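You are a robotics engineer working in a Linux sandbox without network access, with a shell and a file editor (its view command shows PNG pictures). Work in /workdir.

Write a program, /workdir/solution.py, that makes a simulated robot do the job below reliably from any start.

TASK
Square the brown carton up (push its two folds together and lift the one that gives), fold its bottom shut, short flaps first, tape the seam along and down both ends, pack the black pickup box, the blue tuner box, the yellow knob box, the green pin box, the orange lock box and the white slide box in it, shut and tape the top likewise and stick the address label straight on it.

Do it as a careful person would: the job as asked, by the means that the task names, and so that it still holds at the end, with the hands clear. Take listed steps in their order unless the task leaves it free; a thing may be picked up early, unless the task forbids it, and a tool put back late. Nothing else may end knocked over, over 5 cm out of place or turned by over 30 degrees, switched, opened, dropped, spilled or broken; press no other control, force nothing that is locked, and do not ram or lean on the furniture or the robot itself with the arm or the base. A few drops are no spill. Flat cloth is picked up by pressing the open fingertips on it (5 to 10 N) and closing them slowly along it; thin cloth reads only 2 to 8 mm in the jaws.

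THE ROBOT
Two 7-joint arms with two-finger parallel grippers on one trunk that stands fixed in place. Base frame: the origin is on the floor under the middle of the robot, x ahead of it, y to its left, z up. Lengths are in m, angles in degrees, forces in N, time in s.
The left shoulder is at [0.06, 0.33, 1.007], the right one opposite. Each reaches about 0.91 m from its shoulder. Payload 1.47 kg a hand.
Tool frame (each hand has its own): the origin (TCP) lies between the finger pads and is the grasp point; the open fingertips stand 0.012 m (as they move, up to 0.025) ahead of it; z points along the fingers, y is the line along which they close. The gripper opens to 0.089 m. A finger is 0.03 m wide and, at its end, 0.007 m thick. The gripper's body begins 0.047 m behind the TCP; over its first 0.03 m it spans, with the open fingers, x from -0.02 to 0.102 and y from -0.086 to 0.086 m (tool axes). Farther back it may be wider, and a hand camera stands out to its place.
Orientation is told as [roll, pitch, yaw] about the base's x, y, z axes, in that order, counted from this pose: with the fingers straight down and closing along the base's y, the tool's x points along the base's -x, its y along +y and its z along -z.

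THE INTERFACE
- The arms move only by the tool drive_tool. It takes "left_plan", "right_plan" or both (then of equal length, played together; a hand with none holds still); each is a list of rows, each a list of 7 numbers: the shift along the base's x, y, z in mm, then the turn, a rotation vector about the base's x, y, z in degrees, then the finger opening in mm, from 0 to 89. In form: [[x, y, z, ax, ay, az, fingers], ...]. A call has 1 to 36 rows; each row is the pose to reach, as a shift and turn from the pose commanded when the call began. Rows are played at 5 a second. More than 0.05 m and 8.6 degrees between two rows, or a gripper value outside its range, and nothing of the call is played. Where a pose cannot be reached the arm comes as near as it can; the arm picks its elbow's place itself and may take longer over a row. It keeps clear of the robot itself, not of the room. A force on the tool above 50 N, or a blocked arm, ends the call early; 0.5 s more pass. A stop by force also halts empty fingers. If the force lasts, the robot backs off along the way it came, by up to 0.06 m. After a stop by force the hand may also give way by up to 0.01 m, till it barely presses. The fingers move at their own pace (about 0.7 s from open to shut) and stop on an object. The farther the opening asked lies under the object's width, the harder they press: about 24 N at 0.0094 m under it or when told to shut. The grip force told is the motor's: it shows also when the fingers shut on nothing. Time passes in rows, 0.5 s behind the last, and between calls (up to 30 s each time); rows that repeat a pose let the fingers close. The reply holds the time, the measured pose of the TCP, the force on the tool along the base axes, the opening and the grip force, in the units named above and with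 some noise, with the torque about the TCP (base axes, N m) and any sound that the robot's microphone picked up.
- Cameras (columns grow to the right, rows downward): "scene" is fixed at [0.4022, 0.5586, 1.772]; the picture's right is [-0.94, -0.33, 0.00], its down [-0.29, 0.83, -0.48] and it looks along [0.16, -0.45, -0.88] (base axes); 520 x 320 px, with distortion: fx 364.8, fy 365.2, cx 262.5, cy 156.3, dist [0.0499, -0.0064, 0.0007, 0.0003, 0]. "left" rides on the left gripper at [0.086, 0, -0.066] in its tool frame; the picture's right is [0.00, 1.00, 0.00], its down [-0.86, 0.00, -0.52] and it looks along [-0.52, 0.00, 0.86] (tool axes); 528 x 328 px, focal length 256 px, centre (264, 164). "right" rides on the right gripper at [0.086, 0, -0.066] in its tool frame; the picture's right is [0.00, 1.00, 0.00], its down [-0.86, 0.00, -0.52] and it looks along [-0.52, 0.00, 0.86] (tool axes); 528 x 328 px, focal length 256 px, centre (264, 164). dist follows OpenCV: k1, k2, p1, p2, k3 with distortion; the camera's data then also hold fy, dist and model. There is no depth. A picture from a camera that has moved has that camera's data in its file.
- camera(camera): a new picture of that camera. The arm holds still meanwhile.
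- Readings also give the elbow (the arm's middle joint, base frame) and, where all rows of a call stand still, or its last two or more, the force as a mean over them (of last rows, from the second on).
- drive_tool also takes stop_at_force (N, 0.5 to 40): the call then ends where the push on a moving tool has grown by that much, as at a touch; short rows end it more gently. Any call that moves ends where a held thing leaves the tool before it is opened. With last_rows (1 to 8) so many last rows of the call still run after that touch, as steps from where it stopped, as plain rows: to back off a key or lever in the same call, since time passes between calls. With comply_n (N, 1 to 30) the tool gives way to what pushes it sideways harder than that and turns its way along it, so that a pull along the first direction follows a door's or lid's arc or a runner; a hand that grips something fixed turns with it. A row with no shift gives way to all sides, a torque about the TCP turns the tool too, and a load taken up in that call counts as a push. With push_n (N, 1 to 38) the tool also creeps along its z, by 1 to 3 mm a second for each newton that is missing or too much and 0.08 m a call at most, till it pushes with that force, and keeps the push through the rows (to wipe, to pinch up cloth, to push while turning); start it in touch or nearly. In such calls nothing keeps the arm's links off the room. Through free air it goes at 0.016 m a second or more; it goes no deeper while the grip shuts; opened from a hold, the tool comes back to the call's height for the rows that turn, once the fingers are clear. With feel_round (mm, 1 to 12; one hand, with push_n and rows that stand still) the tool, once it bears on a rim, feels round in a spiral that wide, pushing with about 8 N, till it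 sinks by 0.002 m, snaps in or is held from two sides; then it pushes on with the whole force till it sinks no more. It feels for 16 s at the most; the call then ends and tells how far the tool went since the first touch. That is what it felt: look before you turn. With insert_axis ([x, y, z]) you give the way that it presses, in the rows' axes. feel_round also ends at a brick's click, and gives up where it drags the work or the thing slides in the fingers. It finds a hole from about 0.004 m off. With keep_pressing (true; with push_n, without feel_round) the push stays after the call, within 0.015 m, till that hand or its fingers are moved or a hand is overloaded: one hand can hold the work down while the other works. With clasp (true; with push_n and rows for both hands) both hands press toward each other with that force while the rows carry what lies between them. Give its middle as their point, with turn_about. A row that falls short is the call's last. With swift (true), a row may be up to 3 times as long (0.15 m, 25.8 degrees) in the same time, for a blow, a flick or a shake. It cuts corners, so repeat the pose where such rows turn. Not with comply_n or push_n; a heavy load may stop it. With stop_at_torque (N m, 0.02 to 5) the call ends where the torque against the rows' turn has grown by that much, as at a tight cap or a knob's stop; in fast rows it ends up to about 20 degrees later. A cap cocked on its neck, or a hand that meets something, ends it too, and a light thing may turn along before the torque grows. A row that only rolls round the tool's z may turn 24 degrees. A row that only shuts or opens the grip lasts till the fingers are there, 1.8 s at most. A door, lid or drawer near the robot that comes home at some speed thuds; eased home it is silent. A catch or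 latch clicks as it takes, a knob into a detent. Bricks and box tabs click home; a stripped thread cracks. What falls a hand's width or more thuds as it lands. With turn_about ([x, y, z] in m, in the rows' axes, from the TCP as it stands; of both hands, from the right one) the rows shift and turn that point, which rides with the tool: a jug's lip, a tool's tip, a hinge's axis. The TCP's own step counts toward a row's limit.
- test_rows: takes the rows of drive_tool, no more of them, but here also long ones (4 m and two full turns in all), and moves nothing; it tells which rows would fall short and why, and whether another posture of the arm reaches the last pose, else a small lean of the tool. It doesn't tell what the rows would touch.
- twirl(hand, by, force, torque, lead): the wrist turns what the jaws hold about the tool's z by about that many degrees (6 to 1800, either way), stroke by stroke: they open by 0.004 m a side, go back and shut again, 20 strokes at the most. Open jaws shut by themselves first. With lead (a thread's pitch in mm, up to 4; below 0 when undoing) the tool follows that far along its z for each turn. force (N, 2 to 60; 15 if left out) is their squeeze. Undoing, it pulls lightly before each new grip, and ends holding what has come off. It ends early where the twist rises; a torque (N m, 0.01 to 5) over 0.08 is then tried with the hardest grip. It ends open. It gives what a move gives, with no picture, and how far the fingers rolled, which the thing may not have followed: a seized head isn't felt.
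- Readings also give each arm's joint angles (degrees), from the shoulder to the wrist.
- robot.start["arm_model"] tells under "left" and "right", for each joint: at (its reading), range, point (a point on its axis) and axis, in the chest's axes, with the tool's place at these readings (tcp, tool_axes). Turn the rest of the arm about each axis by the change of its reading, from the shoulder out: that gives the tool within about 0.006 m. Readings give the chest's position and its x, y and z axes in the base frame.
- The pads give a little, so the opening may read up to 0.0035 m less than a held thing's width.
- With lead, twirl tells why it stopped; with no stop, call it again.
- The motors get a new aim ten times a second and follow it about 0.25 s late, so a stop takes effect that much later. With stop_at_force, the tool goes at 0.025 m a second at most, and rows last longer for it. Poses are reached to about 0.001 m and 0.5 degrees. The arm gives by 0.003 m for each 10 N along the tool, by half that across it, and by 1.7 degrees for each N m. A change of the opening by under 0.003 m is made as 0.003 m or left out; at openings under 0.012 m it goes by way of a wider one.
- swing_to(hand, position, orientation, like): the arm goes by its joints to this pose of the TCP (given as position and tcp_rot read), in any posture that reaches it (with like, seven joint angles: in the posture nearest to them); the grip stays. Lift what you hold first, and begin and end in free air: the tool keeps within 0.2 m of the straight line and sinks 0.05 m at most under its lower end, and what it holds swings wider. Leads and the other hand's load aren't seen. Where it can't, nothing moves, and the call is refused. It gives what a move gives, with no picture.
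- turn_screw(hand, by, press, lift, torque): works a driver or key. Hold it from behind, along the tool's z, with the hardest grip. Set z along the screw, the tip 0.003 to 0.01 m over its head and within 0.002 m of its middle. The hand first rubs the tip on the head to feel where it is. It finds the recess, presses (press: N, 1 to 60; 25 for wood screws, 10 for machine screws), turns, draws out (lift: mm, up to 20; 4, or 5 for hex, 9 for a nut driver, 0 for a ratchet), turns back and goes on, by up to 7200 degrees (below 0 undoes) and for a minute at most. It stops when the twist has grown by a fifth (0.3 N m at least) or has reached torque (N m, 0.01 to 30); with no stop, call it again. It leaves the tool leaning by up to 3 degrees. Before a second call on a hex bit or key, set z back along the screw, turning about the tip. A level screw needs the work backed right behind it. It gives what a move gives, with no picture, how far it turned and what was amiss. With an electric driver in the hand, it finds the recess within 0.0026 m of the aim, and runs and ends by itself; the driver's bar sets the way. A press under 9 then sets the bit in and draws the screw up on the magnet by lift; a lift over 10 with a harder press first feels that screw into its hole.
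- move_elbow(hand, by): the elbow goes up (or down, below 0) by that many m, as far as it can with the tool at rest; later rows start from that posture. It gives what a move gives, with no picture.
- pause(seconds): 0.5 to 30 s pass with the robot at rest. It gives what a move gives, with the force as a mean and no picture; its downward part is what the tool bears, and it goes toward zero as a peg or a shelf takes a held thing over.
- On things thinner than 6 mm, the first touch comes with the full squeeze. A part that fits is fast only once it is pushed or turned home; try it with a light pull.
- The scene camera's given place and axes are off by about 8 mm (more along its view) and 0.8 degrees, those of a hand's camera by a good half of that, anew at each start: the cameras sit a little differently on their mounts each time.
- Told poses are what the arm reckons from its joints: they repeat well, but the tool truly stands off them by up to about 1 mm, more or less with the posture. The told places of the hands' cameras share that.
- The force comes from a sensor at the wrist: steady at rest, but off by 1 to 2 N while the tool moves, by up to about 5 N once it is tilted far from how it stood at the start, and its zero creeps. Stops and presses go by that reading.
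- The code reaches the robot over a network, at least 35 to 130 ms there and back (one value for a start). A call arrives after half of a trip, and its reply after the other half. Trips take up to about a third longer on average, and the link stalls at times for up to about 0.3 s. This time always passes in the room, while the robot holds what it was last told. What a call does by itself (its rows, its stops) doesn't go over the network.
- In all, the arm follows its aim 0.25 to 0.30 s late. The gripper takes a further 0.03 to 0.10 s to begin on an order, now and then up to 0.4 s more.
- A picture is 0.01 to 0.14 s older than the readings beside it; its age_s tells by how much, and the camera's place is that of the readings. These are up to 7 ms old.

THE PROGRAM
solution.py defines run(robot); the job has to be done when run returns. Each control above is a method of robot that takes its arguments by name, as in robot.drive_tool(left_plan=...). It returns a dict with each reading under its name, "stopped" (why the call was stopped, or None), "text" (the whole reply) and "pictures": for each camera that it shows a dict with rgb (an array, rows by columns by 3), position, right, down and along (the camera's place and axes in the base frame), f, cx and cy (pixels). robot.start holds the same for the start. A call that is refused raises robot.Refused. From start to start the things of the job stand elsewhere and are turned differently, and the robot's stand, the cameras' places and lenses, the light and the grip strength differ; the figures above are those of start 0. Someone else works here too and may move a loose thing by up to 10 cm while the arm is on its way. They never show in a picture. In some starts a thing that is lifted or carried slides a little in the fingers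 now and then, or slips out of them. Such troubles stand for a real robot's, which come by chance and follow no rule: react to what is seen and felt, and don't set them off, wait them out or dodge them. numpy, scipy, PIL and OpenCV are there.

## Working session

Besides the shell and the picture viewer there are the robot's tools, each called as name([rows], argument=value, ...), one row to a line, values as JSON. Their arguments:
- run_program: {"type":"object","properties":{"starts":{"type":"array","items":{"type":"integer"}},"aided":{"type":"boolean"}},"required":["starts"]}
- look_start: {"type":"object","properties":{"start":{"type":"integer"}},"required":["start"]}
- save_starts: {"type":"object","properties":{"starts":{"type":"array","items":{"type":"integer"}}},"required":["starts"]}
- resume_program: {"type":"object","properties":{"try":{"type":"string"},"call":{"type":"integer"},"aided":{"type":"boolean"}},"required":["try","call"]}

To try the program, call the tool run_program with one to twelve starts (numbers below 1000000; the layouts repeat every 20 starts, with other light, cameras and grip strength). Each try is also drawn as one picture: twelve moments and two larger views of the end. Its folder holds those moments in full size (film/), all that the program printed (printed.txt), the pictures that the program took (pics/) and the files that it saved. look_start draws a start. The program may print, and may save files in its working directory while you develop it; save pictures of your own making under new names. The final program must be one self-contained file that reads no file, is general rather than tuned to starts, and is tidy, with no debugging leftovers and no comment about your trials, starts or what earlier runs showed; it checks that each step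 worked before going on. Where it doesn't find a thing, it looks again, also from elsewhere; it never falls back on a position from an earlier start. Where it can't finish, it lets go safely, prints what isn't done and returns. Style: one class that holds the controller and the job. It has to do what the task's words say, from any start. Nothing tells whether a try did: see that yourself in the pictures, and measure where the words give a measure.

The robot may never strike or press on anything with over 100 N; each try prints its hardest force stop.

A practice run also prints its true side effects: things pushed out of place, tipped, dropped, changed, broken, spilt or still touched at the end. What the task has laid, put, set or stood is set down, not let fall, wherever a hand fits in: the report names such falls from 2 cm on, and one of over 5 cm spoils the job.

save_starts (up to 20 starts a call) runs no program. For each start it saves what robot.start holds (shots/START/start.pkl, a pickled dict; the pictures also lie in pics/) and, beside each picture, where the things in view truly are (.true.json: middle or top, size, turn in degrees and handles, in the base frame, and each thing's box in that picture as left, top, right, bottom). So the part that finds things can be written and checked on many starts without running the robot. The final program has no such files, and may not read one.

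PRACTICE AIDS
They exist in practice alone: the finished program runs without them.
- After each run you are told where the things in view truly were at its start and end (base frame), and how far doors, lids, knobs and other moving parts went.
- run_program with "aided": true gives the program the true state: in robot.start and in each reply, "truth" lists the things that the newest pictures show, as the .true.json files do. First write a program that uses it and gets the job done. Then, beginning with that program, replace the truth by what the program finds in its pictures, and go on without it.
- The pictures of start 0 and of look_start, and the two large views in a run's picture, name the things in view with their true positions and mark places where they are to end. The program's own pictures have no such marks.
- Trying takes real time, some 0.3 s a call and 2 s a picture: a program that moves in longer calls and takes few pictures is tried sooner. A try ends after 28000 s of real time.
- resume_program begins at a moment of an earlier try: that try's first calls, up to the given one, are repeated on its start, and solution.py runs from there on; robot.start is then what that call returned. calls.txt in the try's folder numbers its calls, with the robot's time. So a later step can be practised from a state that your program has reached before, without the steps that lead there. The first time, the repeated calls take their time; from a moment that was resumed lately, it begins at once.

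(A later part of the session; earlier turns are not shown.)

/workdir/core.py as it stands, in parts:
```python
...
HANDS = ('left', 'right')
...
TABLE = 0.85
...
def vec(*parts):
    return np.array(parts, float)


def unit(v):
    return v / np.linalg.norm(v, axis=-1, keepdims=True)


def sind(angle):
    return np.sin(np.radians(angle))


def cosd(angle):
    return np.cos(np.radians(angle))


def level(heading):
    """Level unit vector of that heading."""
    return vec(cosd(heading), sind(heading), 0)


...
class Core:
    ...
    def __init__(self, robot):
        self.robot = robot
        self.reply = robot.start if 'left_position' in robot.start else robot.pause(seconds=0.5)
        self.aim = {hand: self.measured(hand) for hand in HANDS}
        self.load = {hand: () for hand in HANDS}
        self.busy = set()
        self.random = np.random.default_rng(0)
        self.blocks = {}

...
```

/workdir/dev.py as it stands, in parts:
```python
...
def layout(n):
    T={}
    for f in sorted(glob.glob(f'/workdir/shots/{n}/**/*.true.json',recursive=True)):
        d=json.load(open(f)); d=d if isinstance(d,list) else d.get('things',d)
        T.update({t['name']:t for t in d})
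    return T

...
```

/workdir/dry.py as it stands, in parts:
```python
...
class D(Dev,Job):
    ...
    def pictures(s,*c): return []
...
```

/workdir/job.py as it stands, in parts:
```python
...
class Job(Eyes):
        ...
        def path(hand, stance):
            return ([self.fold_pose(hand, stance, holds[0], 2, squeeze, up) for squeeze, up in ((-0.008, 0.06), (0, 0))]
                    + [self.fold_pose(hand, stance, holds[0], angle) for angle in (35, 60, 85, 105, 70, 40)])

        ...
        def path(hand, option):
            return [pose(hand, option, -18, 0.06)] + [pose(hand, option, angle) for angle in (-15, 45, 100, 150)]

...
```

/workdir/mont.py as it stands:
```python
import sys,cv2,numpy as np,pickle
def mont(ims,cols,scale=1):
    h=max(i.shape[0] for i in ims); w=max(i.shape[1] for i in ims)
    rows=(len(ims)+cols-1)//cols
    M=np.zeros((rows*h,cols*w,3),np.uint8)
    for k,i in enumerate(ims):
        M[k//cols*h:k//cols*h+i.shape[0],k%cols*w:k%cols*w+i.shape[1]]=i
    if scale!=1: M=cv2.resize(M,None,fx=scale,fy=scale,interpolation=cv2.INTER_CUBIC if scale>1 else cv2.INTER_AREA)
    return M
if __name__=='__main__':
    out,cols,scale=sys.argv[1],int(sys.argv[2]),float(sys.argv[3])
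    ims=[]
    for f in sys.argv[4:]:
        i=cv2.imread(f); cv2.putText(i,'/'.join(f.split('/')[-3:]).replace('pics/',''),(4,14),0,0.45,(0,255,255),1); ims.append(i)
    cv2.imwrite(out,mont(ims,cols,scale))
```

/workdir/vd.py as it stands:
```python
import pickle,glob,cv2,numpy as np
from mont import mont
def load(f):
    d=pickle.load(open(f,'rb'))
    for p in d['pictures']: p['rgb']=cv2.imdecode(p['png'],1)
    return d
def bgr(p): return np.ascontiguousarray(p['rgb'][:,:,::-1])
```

View /workdir/v/m.png

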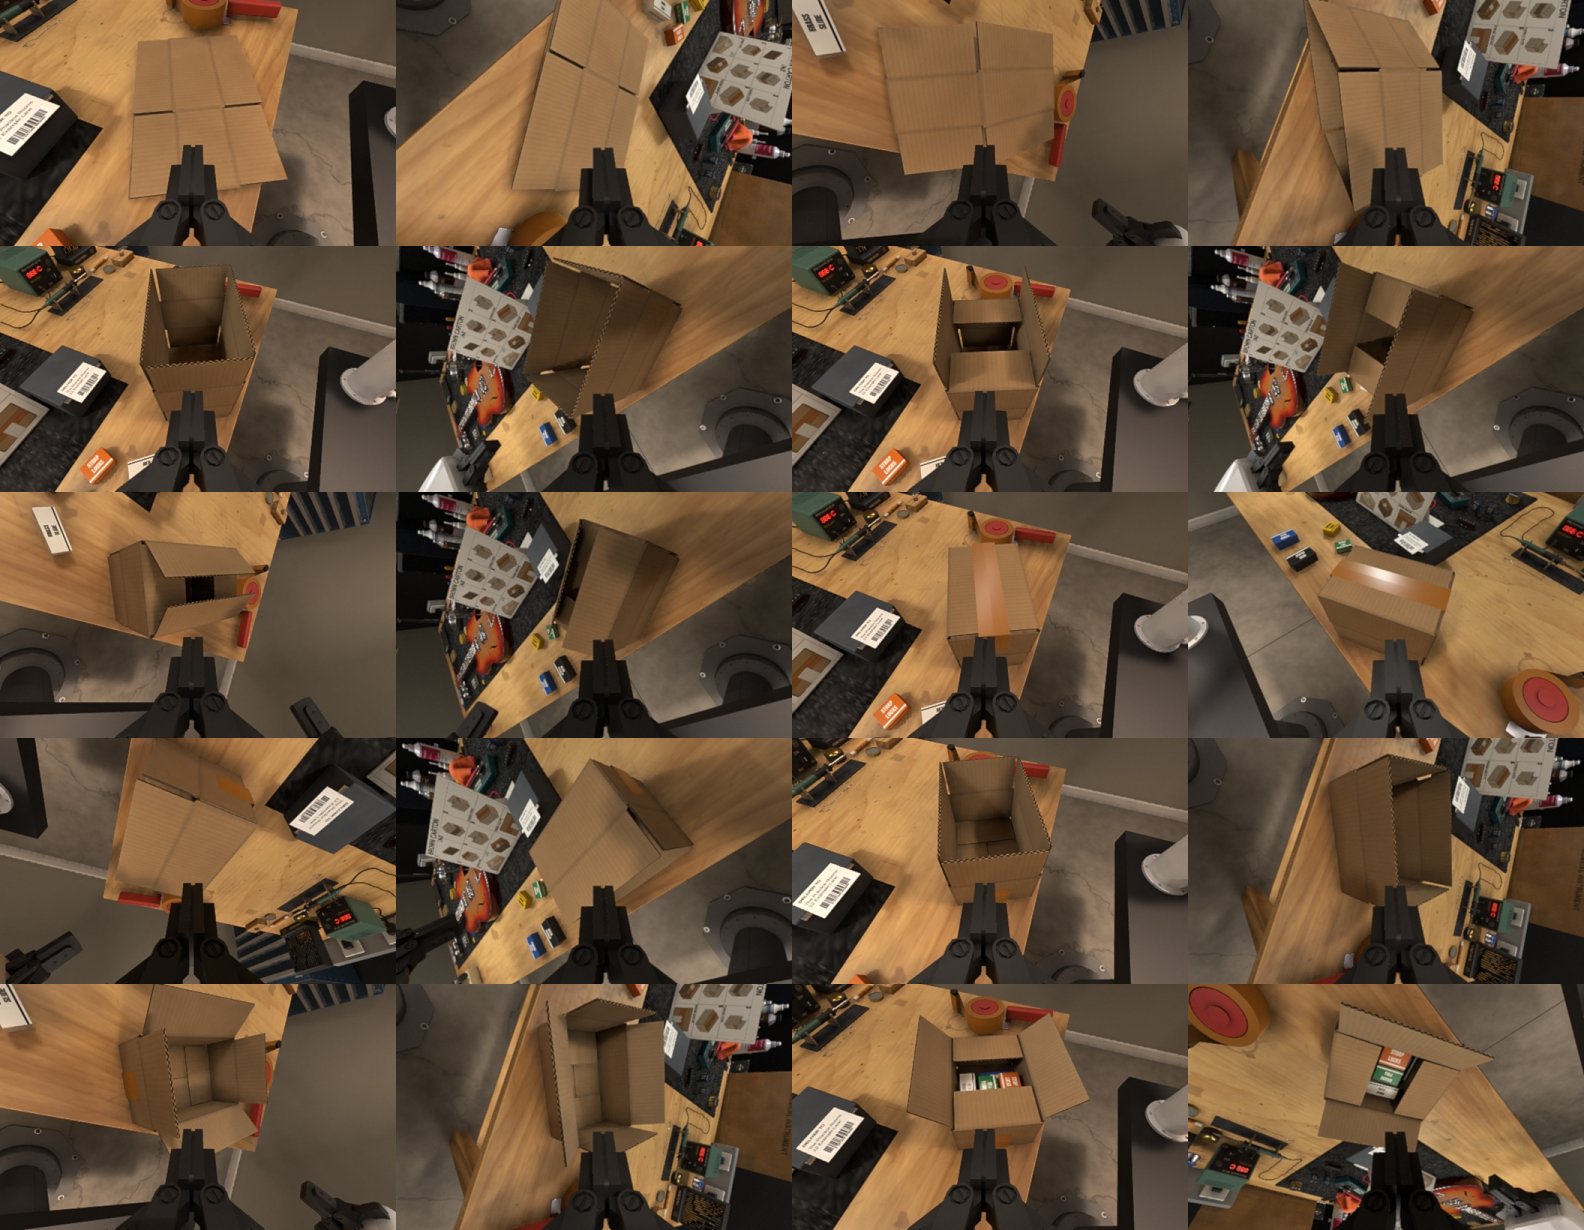

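```bash
cd /workdir && cat > sight.py <<'E'
from core import *
from scipy.optimize import least_squares

CAMERAS = (*HANDS, 'scene')


def develop(data, camera, arms):
    """A picture as a pinhole camera would take it, with its edges, and a mask of what the arms leave clear."""
    rgb, f, centre = np.ascontiguousarray(data['rgb']), data['f'], vec(data['cx'], data['cy'])
    if 'dist' in data:
        given, wanted = (np.array([[f, 0, centre[0]], [0, fy, centre[1]], [0, 0, 1]]) for fy in (data['fy'], f))
        rgb = cv2.undistort(rgb, given, np.array(data['dist']), None, wanted)
    place, axes = vec(*data['position']), np.column_stack([data['right'], data['down'], data['along']])
    picture = dict(camera=camera, rgb=rgb, f=f, centre=centre - 0.5, told=(place, axes), place=place, axes=axes)
    rays = sight_rays(picture, np.dstack(np.meshgrid(np.arange(rgb.shape[1]), np.arange(rgb.shape[0]))))
    clear = np.pad(np.ones(np.subtract(rgb.shape[:2], 12), bool), 6)
    for ball in arms:
        distance, radius = np.linalg.norm(ball[:3] - place), ball[3] + (0.02 if camera == 'scene' else 0.007)
        if distance > 2 * radius:
            clear &= rays @ (ball[:3] - place) < math.sqrt(distance ** 2 - radius ** 2)
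    picture['clear'] = clear
    return picture


def sight_rays(picture, pixels):
    flat = (pixels - picture['centre']) / picture['f']
    return unit(np.concatenate([flat, np.ones_like(flat[..., :1])], -1)) @ picture['axes'].T


def project(picture, points):
    local = (points - picture['place']) @ picture['axes']
    return picture['centre'] + picture['f'] * local[..., :2] / np.maximum(local[..., 2:], 0.01)


def mount(picture, error):
    """Corrects the camera's told place and axes by a shift and a turn in its own axes."""
    place, axes = picture['told']
    picture.update(place=place + axes @ error[:3], axes=axes @ Rotation.from_rotvec(error[3:]).as_matrix())


def crossing(a, b, pixels_a, pixels_b):
    """Where the pixels' rays from two pictures come nearest, and by how many pixels they miss each other."""
    ray_a, ray_b, base = sight_rays(a, pixels_a), sight_rays(b, pixels_b), b['place'] - a['place']
    normal = np.cross(ray_a, ray_b)
    far_a, far_b = ((np.cross(base, ray) * normal).sum(1) / (normal ** 2).sum(1) for ray in (ray_b, ray_a))
    points = (a['place'] + far_a[:, None] * ray_a + b['place'] + far_b[:, None] * ray_b) / 2
    return points, unit(normal) @ base / np.hypot(far_a / a['f'], far_b / b['f'])


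def mount_errors(pictures, plane=1):
    """How each camera sits on its mount: such that rays to the same speck meet, those to the table's on the table."""
    sift, specks, pairs = cv2.SIFT_create(contrastThreshold=0.008, enable_precise_upscale=True), [], []
    for picture in pictures:
        keys, looks = sift.detectAndCompute(cv2.cvtColor(picture['rgb'], cv2.COLOR_RGB2GRAY), np.uint8(picture['clear']))
        specks.append((np.array([key.pt for key in keys]), np.sqrt(looks / looks.sum(1, keepdims=True))))
    for i, j in zip(*np.triu_indices(len(pictures), 1)):
        likeness = specks[i][1] @ specks[j][1].T
        second, best = np.sqrt(np.maximum(2 - 2 * np.partition(likeness, -2)[:, -2:], 0)).T
        found = best < 0.8 * second
        pairs.append((pictures[i], pictures[j], specks[i][0][found], specks[j][0][likeness.argmax(1)[found]]))
    spread = np.repeat([0.004, 0.007] * 2 + [0.008, 0.012], 3)

    def crossings(errors):
        for picture in pictures:
            mount(picture, (errors * spread).reshape(3, 6)[CAMERAS.index(picture['camera'])])
        return (np.concatenate(parts) for parts in zip(*(crossing(*pair) for pair in pairs)))

    def misfit(errors):
        points, miss = crossings(errors)
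        return np.concatenate([miss[good] / 0.5, (points[on_table, 2] - TABLE) / 0.002, 0.5 * errors])

    errors = np.zeros(18)
    for most, flat in ((10, 0), (3, 0), (1.5, 0.004*plane), (1.2, 0.003*plane)):
        points, miss = crossings(errors)
        good = (abs(miss) < most) & (abs(points[:, 2] - TABLE) < 0.3)
        on_table = good & (abs(points[:, 2] - TABLE) < flat)
        errors = least_squares(misfit, errors, loss='soft_l1', ftol=1e-4).x
    points, miss = crossings(errors)
    mount_errors.debug=points[good],miss[good],on_table.sum()
    return dict(zip(CAMERAS, (errors * spread).reshape(3, 6)))
E
cat > t_cal.py <<'E'
from vd import *; from sight import *; import time
for r in ('068_start0','065_start0','066_start3','068_start11'):
    d=load(f'runs/{r}/look001.pkl'); P=[develop(p,p['camera'],p['arms']) for p in d['pictures']]
    for plane in (0,1):
        t=time.time(); E=mount_errors(P,plane); pts,miss,n=mount_errors.debug
        print(r,plane,len(pts),n,'rms',miss.std().round(2),f'{time.time()-t:.1f}s',*[f"{c[0]} {(1000*e[:3]).round(1)} {np.degrees(e[3:]).round(2)}" for c,e in E.items()])
        if not plane: print('   z hist',np.histogram(1000*(pts[:,2]-TABLE),np.arange(-8,13))[0])
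ims=[]
for p in P[:2]+P[-1:]:
    i=bgr(p); i[~p['clear']]//=2; i[~p['clear'],0]+=100; ims.append(i)
cv2.imwrite('v/m.png',mont(ims,3,.9))
E
OMP_NUM_THREADS=1 python t_cal.py
```

```text
068_start0 0 3525 0 rms 0.35 3.2s l [ 2.6  1.2 -9.9] [ 0.07  0.36 -0.87] r [-5.6  2.  -4.1] [0.56 0.19 0.15] s [  1.6  -3.7 -14.2] [-0.05 -0.32 -0.7 ]
   z hist [ 20  24  30  41  78  97 104 152 207 252 279 228 267 231 180  96  54  61
  59  53]
068_start0 1 3522 1196 rms 0.35 3.4s l [ 2.7  0.7 -7.9] [ 0.03  0.37 -0.87] r [-5.7  1.4 -2.4] [0.5  0.18 0.13] s [ -1.4  -6.2 -13.8] [-0.2  -0.17 -0.75]
065_start0 0 3509 0 rms 0.35 3.1s l [ 2.8  1.2 -9.1] [ 0.11  0.35 -0.83] r [-5.9  1.7 -3.5] [0.52 0.21 0.17] s [  2.8  -0.1 -10.7] [ 0.15 -0.38 -0.56]
   z hist [ 19  25  34  53  57  96 116 169 204 248 224 247 256 303 149  79  66  64
  56  65]
065_start0 1 3509 1188 rms 0.35 3.5s l [ 2.8  0.7 -7.4] [ 0.06  0.36 -0.83] r [-6.1  1.4 -1.8] [0.5  0.21 0.16] s [  4.4   0.2 -10.2] [ 0.12 -0.49 -0.49]
066_start3 0 2347 0 rms 0.38 2.8s l [-1.4  0.9  1. ] [-0.21 -0.48 -0.06] r [ -1.   -3.5 -11.4] [-0.2   0.63 -0.38] s [ 2.8 -3.   2.1] [-0.13 -0.14  0.06]
   z hist [ 21  28  44  63  71  85  85 109 117 120 142 157 119  55  45  37  45  36
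  35  36]
066_start3 1 2345 765 rms 0.38 3.4s l [-2.1  0.4  1.4] [-0.26 -0.4  -0.07] r [ -0.5  -3.8 -10.4] [-0.21  0.59 -0.39] s [ 0.2 -4.5 -1. ] [-0.23 -0.04 -0.17]
068_start11 0 2833 0 rms 0.35 3.5s l [ 4.1  3.9 12.6] [ 0.19  0.19 -0.16] r [-1.2  2.4  4.5] [-0.13 -0.34 -0.21] s [ -2.7   7.7 -15.9] [-0.16 -1.07 -0.79]
   z hist [ 19  26  43  52  72 102 121 156 152 129 173 308 309 170  54  36  31  28
  40  30]
068_start11 1 2831 1107 rms 0.36 3.8s l [ 3.7  3.5 14.1] [ 0.15  0.25 -0.16] r [-1.6  1.9  7.1] [-0.15 -0.33 -0.15] s [ -4.4   2.3 -18.9] [-0.43 -1.   -0.88]
```

View /workdir/v/m.png

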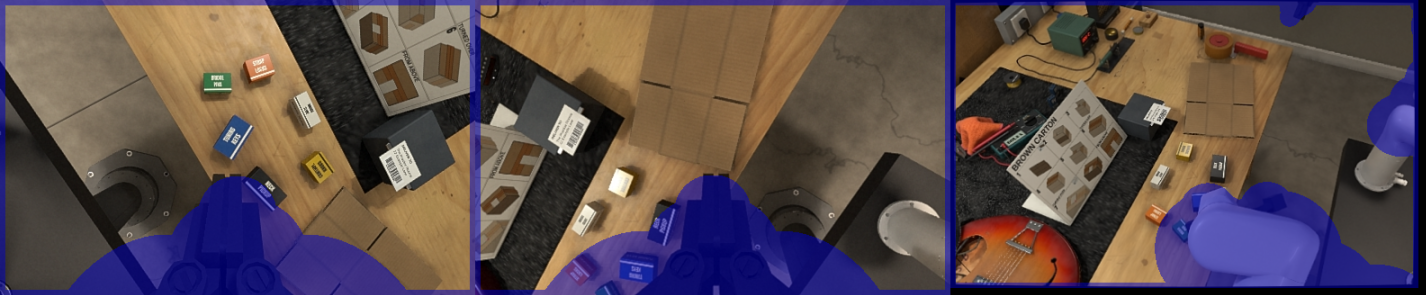

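```bash
cd /workdir && python - <<'E'
from vd import *
ims=[]
for r in ('068_start0','066_start3','068_start11'):
    d=load(f'runs/{r}/look001.pkl')
    for c in ('left','right'):
        a=np.median([p['rgb'] for p in d['pictures'] if p['camera']==c],0); print(r,c,[ (p['f'],p['cx'],p['cy']) for p in d['pictures'] if p['camera']==c][0])
        ims.append(np.uint8(255*(a[170:,164:364,::-1]/255)**.55))
cv2.imwrite('v/m.png',mont(ims,3,2.5))
E
cat > t_cal2.py <<'E'
from vd import *; from sight import *; import sight,time
def go(P,extra):
    sift, specks, pairs = cv2.SIFT_create(contrastThreshold=0.008, enable_precise_upscale=True), [], []
    for picture in P:
        keys, looks = sift.detectAndCompute(cv2.cvtColor(picture['rgb'], cv2.COLOR_RGB2GRAY), np.uint8(picture['clear']))
        specks.append((np.array([key.pt for key in keys]), np.sqrt(looks / looks.sum(1, keepdims=True))))
    for i, j in zip(*np.triu_indices(len(P), 1)):
        likeness = specks[i][1] @ specks[j][1].T
        second, best = np.sqrt(np.maximum(2 - 2 * np.partition(likeness, -2)[:, -2:], 0)).T
        found = best < 0.8 * second
        pairs.append((P[i], P[j], specks[i][0][found], specks[j][0][likeness.argmax(1)[found]]))
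    for p in P: p.setdefault('f0',p['f']); p.setdefault('c0',p['centre'])
    sp=np.r_[[.005]*3,[.007]*3,.02*('f' in extra),3*('c' in extra),3*('c' in extra),.05*('k' in extra)]
    own=np.r_[[.0007]*3,[.001]*3]*('p' in extra)
    def cr(e):
        for n,p in enumerate(P):
            v=e[:30].reshape(3,10)[CAMERAS.index(p['camera'])]*sp*(1+(p['camera']=='scene')); w=e[30:].reshape(-1,6)[n]*own if 'p' in extra else 0
            mount(p,v[:6]+w); p['f']=p['f0']*(1+v[6]); p['centre']=p['c0']+v[7:9]; p['k']=v[9]
        def und(p,x): d=(x-p['centre']); return p['centre']+d*(1+p['k']*(d**2).sum(1,keepdims=True)/p['f']**2)
        return (np.concatenate(x) for x in zip(*(crossing(a,b,und(a,u),und(b,v)) for a,b,u,v in pairs)))
    e=np.zeros(30+6*len(P)*('p' in extra))
    for most in (10,3,1.5):
        pts,miss=cr(e); good=(abs(miss)<most)&(abs(pts[:,2]-TABLE)<.3)
        e=least_squares(lambda e:np.r_[list(cr(e))[1][good]/.3,e],e,loss='soft_l1',ftol=1e-4).x
    pts,miss=cr(e); E=e[:30].reshape(3,10)*sp
    print(extra,good.sum(),'mad',np.median(abs(miss[good])).round(3),*[f"{c[0]} {(1000*v[:3]).round(1)} {np.degrees(v[3:6]).round(2)} {v[6:].round(3)}" for c,v in zip(HANDS,E)])
    print('   z',np.histogram(1000*(pts[good,2]-TABLE),np.arange(-8,13))[0])
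np.set_printoptions(linewidth=200,suppress=True)
for r in ('068_start0','068_start11'):
    d=load(f'runs/{r}/look001.pkl')
    for extra in ('-','f','fck','p'): go([develop(p,p['camera'],p['arms']) for p in d['pictures']],extra)
E
OMP_NUM_THREADS=1 python t_cal2.py
```

```text
068_start0 left (255.9, 264.0, 164.0)
068_start0 right (255.9, 264.0, 164.0)
066_start3 left (255.9, 264.0, 164.0)
066_start3 right (255.9, 264.0, 164.0)
068_start11 left (255.9, 264.0, 164.0)
068_start11 right (255.9, 264.0, 164.0)
- 3587 mad 0.192 l [ 2.6  1.2 -9.9] [ 0.06  0.36 -0.86] [-0.  0. -0.  0.] r [-5.6  2.  -4.1] [0.56 0.19 0.16] [ 0.  0. -0.  0.]
   z [ 23  24  33  41  79  95 104 153 211 256 281 224 278 227 172 102  55  63  57  63]
f 3586 mad 0.188 l [ 2.5  0.9 -6.8] [ 0.04  0.38 -0.84] [-0.006 -0.     0.     0.   ] r [-5.5  1.9 -2.6] [0.55 0.18 0.14] [-0.003  0.    -0.     0.   ]
   z [ 16  29  28  40  67 101  89 163 192 258 248 247 253 264 192 104  59  69  68  69]
fck 3587 mad 0.19 l [ 2.5  0.7 -6.9] [ 0.08  0.41 -0.84] [-0.007  0.18  -0.333 -0.002] r [-5.8  2.1 -2.9] [0.53 0.16 0.15] [-0.002 -0.254  0.183 -0.   ]
   z [ 17  24  34  37  69  95  97 157 202 256 250 251 235 270 188 115  58  60  66  71]
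p 3586 mad 0.158 l [ 2.1  1.4 -7.4] [ 0.17  0.37 -0.63] [ 0. -0. -0. -0.] r [-5.5  1.1 -2.8] [0.43 0.12 0.36] [-0. -0. -0. -0.]
   z [ 25  22  34  55  70  95 168 228 263 206 175 210 235 282 178  65  64  74  74 102]
- 2885 mad 0.168 l [ 4.2  3.9 12.8] [ 0.19  0.19 -0.16] [-0.  0. -0.  0.] r [-1.2  2.4  4.6] [-0.13 -0.35 -0.21] [-0. -0. -0. -0.]
   z [ 22  25  49  60  69 110 116 158 153 127 176 312 303 168  52  39  31  31  41  29]
f 2885 mad 0.169 l [ 4.   3.7 15.1] [ 0.17  0.2  -0.14] [-0.005  0.     0.    -0.   ] r [-1.1  2.4  5. ] [-0.13 -0.35 -0.22] [-0.001  0.     0.     0.   ]
   z [ 16  25  44  58  69  90 132 156 144 128 164 281 324 198  64  38  32  35  36  34]
fck 2884 mad 0.164 l [ 4.2  2.6 16.2] [ 0.26  0.25 -0.14] [-0.008  0.369 -0.974 -0.001] r [-0.2  1.1  6.7] [-0.04 -0.37 -0.21] [-0.005  0.455 -1.108 -0.001]
   z [ 18  20  41  58  56  99 126 138 147 133 153 245 347 220  88  49  28  36  32  34]
p 2885 mad 0.16 l [ 3.5  3.6 10. ] [ 0.15  0.2  -0.07] [ 0. -0. -0.  0.] r [-1.   2.9  2. ] [-0.12 -0.36 -0.15] [-0. -0.  0.  0.]
   z [ 14  13  14  28  39  61  79  97 126 155 145 132 132 253 334 214  88  47  35  26]
```

View /workdir/v/m.png

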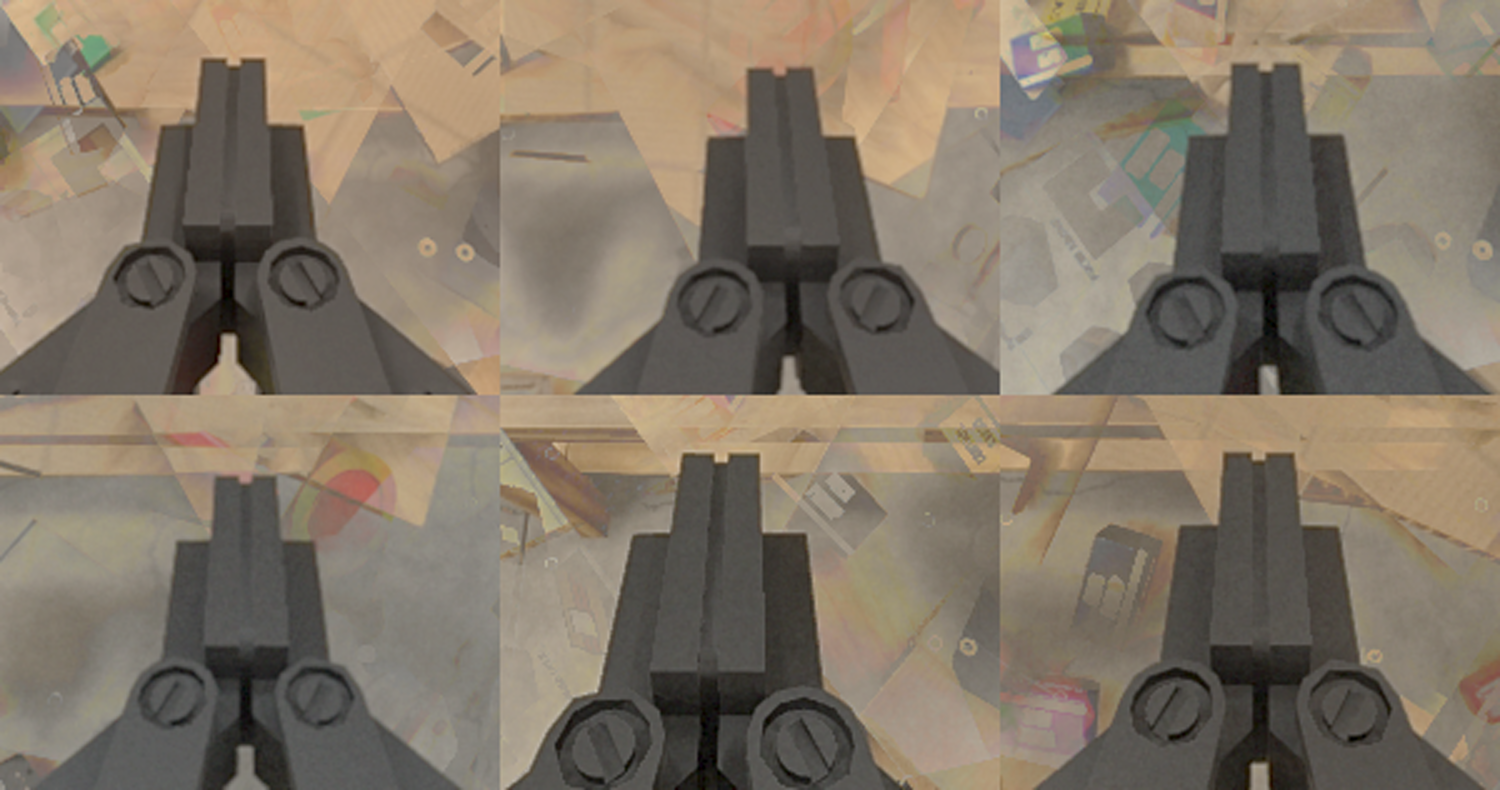

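```bash
cd /workdir && python - <<'E'
import pickle,glob,json,cv2,numpy as np
from sight import *; from dev import layout,BOXNAMES; from mont import mont
ims=[]
for n in range(20):
    st=pickle.load(open(f'shots/{n}/start.pkl','rb')); T=layout(n); row=[]
    for c in ('scene','left'):
        p=develop(st['pictures'][c],c,[])
        for b in list(BOXNAMES.values()):
            if b not in T: row.append(np.zeros((48,48,3),np.uint8)); continue
            u=project(p,vec(*T[b]['centre'])); d=np.linalg.norm(vec(*T[b]['centre'])-p['place']); r=int(.055*p['f']/d)
            row.append(cv2.resize(cv2.getRectSubPix(p['rgb'],(2*r,2*r),tuple(map(float,u))),(48,48),interpolation=cv2.INTER_AREA)[:,:,::-1])
    ims.append(np.hstack(row))
cv2.imwrite('v/m.png',mont(ims,2,1.35))
E
```

```text
(no output)
```

View /workdir/v/m.png

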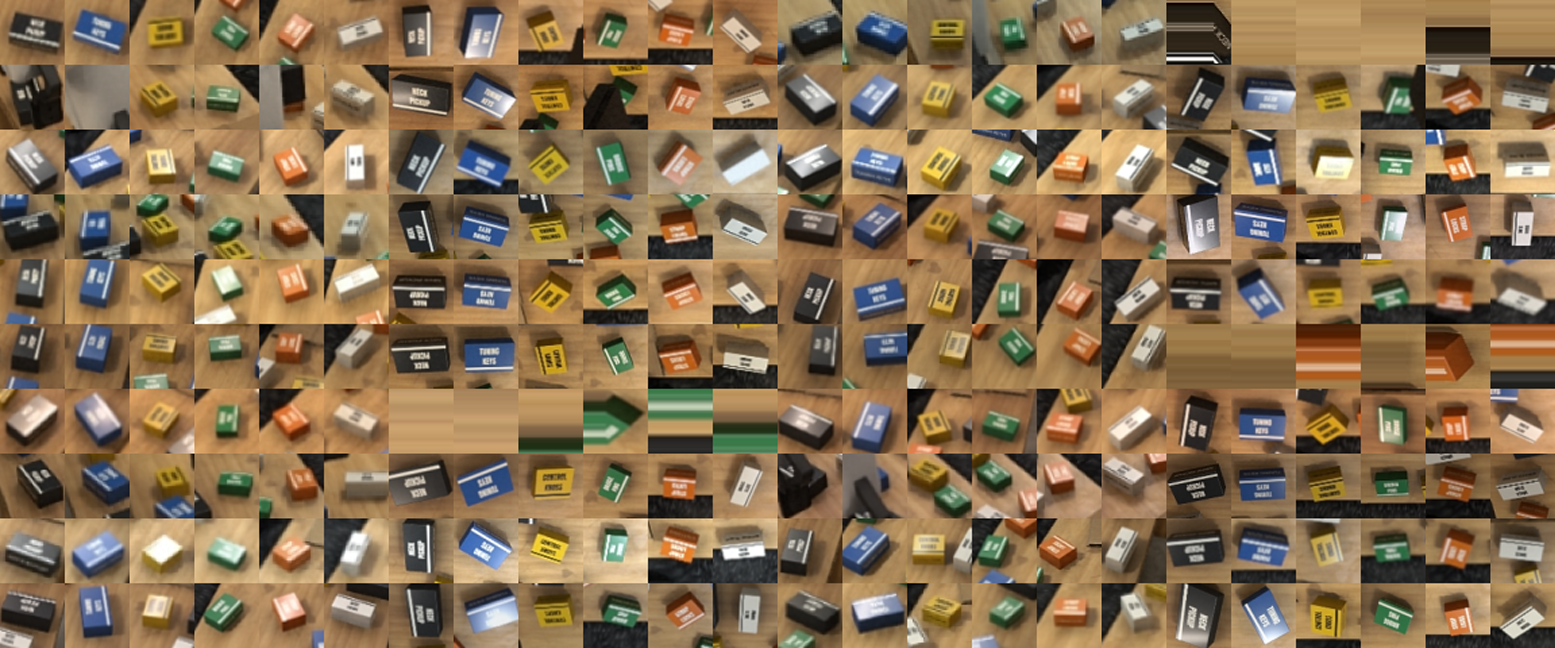

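```bash
cd /workdir && python - <<'E'
s=open('core.py').read()
s=s.replace('''    """Level unit vector of that heading."""
    return vec(cosd(heading), sind(heading), 0)''','''    """Level unit vectors of those headings."""
    return np.stack([cosd(heading), sind(heading), np.zeros_like(heading)], -1)''')
open('core.py','w').write(s)
s=open('sight.py').read()
s=s.replace("""    picture['clear'] = clear
    return picture
""","""    picture.update(clear=clear, edges=edge_fields(rgb, clear))
    return picture


def edge_fields(rgb, clear):
    \"\"\"For each blur, how plainly an edge runs through each pixel, as a complex number of twice its normal's angle.\"\"\"
    red, green, blue = cv2.split(np.log(cv2.GaussianBlur(np.float32(rgb), (0, 0), PAR['pre']) + 12))
    slopes = [cv2.Sobel(plane, -1, 1, 0, scale=1 / 8) + 1j * cv2.Sobel(plane, -1, 0, 1, scale=1 / 8)
              for plane in ((red + green + blue) / 3, PAR['rg'] * (red - green), PAR['bg'] * (blue - green))]
    around = cv2.GaussianBlur(sum(abs(slope) ** 2 for slope in slopes), (0, 0), PAR['around'])
    field = sum(slope ** 2 for slope in slopes) / (around + PAR['k'] ** 2) * clear
    field = np.float32(np.dstack([field.real, field.imag]))
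    return {blur: cv2.GaussianBlur(field, (0, 0), blur) * math.hypot(0.8, blur) / 2 for blur in BLURS}
""")
s=s.replace("CAMERAS = (*HANDS, 'scene')\n","CAMERAS = (*HANDS, 'scene')\nBLURS = 5, 2.5, 1.2, 0.5\nPAR=dict(pre=.6,rg=1.5,bg=1.,around=2.,k=.008)\n")
s+='''

def sample(image, pixels):
    """The image's values at pixels given as n x m x 2."""
    return cv2.remap(image, np.float32(pixels), None, cv2.INTER_LINEAR)


def slab_edges(halves, spacing):
    """Points along the edges of slabs: for each its slab, and in that slab's axes its place and its piece of edge."""
    found = []
    for slab, half in enumerate(halves):
        for axis, length in enumerate(half):
            count = round(2 * length / spacing)
            for corner in CORNERS[CORNERS[:, axis] > 0] * half:
                piece = np.eye(3)[axis] * 2 * length / max(count, 1)
                found += [(slab, corner - (k + 0.5) * piece, piece) for k in range(count)]
    return [np.array(part) for part in zip(*found)]


def in_view(picture, points, slabs):
    """Which of the points the picture shows, clear of the arms and the slabs."""
    centres, axes, halves = slabs
    eye = np.einsum('si,sij->sj', picture['place'] - centres, axes)[:, None]
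    ways = (points - picture['place']) @ axes + 1e-9
    cuts = [(side * np.maximum(halves[:, None] - 0.0004, 0) - eye) / ways for side in (-1, 1)]
    enter, leave = np.minimum(*cuts).max(2), np.maximum(*cuts).min(2)
    hidden = ((enter < leave) & (enter < 0.998) & (leave > 0)).any(0)
    return ~hidden & (sample(np.uint8(picture['clear']), project(picture, points)[None])[0] > 0)


def edge_match(model, edges, pictures, states, blur, others=None):
    """For each state, from -1 to 1, how well the pictures' edges follow those of the model that the first state shows."""
    centres, axes, halves = model(states)
    slab, places, pieces = edges
    points, steps = (np.concatenate([(part[slab == k] @ axes[:, k].transpose(0, 2, 1)) for k in range(len(halves))], 1) for part in (places, pieces))
    points += centres[:, slab]
    slabs = centres[0], axes[0], halves
    total, length = np.zeros(len(states)), 50
    for picture in pictures:
        seen = in_view(picture, points[0], slabs if others is None else [np.concatenate(pair) for pair in zip(slabs, others)])
        if seen.any():
            pixels = project(picture, points[:, seen])
            run = (project(picture, points[:, seen] + steps[:, seen]) - pixels) @ [1, 1j]
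            field = sample(picture['edges'][blur], pixels) @ [1, -1j]
            total -= (field * run ** 2 / (abs(run) + 1e-6)).real.sum(1)
            length += abs(run).sum(1)
    return total / length


# The carton: half sizes between the middles of its walls and outside, and heights from the middle of its walls.
HALF_LENGTH, HALF_WIDTH, CARD = 0.1072, 0.0717, 0.0035
OUTER = vec(0.109, 0.0735)
SHORT_HINGE, LONG_HINGE, FLAP, SHUT = 0.042, 0.046, 0.070, 0.0475
OPEN = LONG_HINGE + FLAP
CORNERS = np.array([(x, y, z) for x in (-1, 1) for y in (-1, 1) for z in (-1, 1)])


def carton_slabs(lying, taped, states):
    """The carton as slabs (centres, axes, half sizes): four walls, four loose flaps and the four at its other end.

    A state holds x, y, heading, the angle between its walls and the loose flaps' angles: left, right, front, back.
    The loose flaps are on top or, if it lies, toward the robot."""
    shear, along, across = states[:, 3:4], level(states[:, 2]), level(states[:, 2] + 90)
    back, out = (Z + 0 * along, -across) if lying else (across, Z + 0 * along)
    side = cosd(shear) * along + sind(shear) * back
    height = CARD + (HALF_WIDTH - CARD / 2) * sind(shear) if lying else np.full_like(shear, SHUT if taped else OPEN)
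    middle = np.hstack([states[:, :2], TABLE + height])
    walls, loose, others = [], [], []
    for k in range(4):
        sign, short = k % 2 * 2 - 1, k < 2
        length, toward = (side, along) if short else (along, side)
        normal = sign * np.cross(length, out) * (1 if short else -1)
        reach, half = (HALF_LENGTH, HALF_WIDTH) if short else (HALF_WIDTH, HALF_LENGTH)
        centre, hinge = middle + sign * (reach - CARD / 2) * toward + CARD / 2 * normal, SHORT_HINGE if short else LONG_HINGE
        walls.append((centre, np.stack([length, out, normal], -1), (half - CARD / 2, hinge, CARD / 2)))
        for slabs, end, fold in ((loose, out, states[:, 4 + k, None]), (others, -out, 90 * taped)):
            flap = cosd(fold) * end - sind(fold) * normal
            slabs.append((centre + hinge * end + FLAP / 2 * flap, np.stack([length, flap, np.cross(length, flap)], -1),
                          (half - CARD, FLAP / 2, CARD / 2)))
    centres, axes, halves = zip(*walls, *loose, *others)
    return np.stack(centres, 1), np.stack(axes, 1), np.array(halves)
'''
open('sight.py','w').write(s)
E
cat >> vd.py <<'E'
import os,sight
from sight import *
def cal(run):
    f=f'{run}/cal.pkl'
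    if not os.path.exists(f): pickle.dump(mount_errors([develop(p,p['camera'],p['arms']) for p in load(f'{run}/look001.pkl')['pictures']]),open(f,'wb'))
    return pickle.load(open(f,'rb'))
def look(f):
    d=load(f); E=cal(os.path.dirname(f)); P=[develop(p,p['camera'],p['arms']) for p in d['pictures']]
    for p,q in zip(P,d['pictures']): mount(p,E[p['camera']]); p['truth']=q.get('truth')
    return P,d['infos']
def overlay(p,slabs,scale=2,crop=True,edges=None,im=None):
    c,a,h=slabs; c,a=c[0],a[0]; k,pl,pc=edges or slab_edges(h,.004); pts=c[k]+np.einsum('mij,mj->mi',a[k],pl); seen=in_view(p,pts,(c,a,h))
    im=cv2.resize(np.uint8(255*(bgr(p)/255)**.7) if im is None else im,None,fx=scale,fy=scale,interpolation=cv2.INTER_CUBIC); u=(project(p,pts)+.5)*scale-.5
    for x,y in u[seen].round().astype(int): im[y,x]=(255,255,0)
    if crop:
        x0,y0=np.clip(u.min(0)-20,0,None).astype(int); x1,y1=np.clip(u.max(0)+20,30,None).astype(int); im=im[y0:y1,x0:x1]
    return im if im.size else np.zeros((8,8,3),np.uint8)
E
python - <<'E'
from vd import *
ims=[]
for k in (2,4,13):
    P,I=look(f'runs/068_start0/look{k:03}.pkl'); i=I[0]
    ims+=[overlay(p,carton_slabs(i['lying'],i['taped'],i['true'][None]),2.5) for p in P[:2]]
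cv2.imwrite('v/m.png',mont(ims,3,1)); print([i.shape for i in ims])
E
```

```text
[(590, 570, 3), (655, 502, 3), (569, 430, 3), (582, 576, 3), (537, 422, 3), (582, 450, 3)]
```

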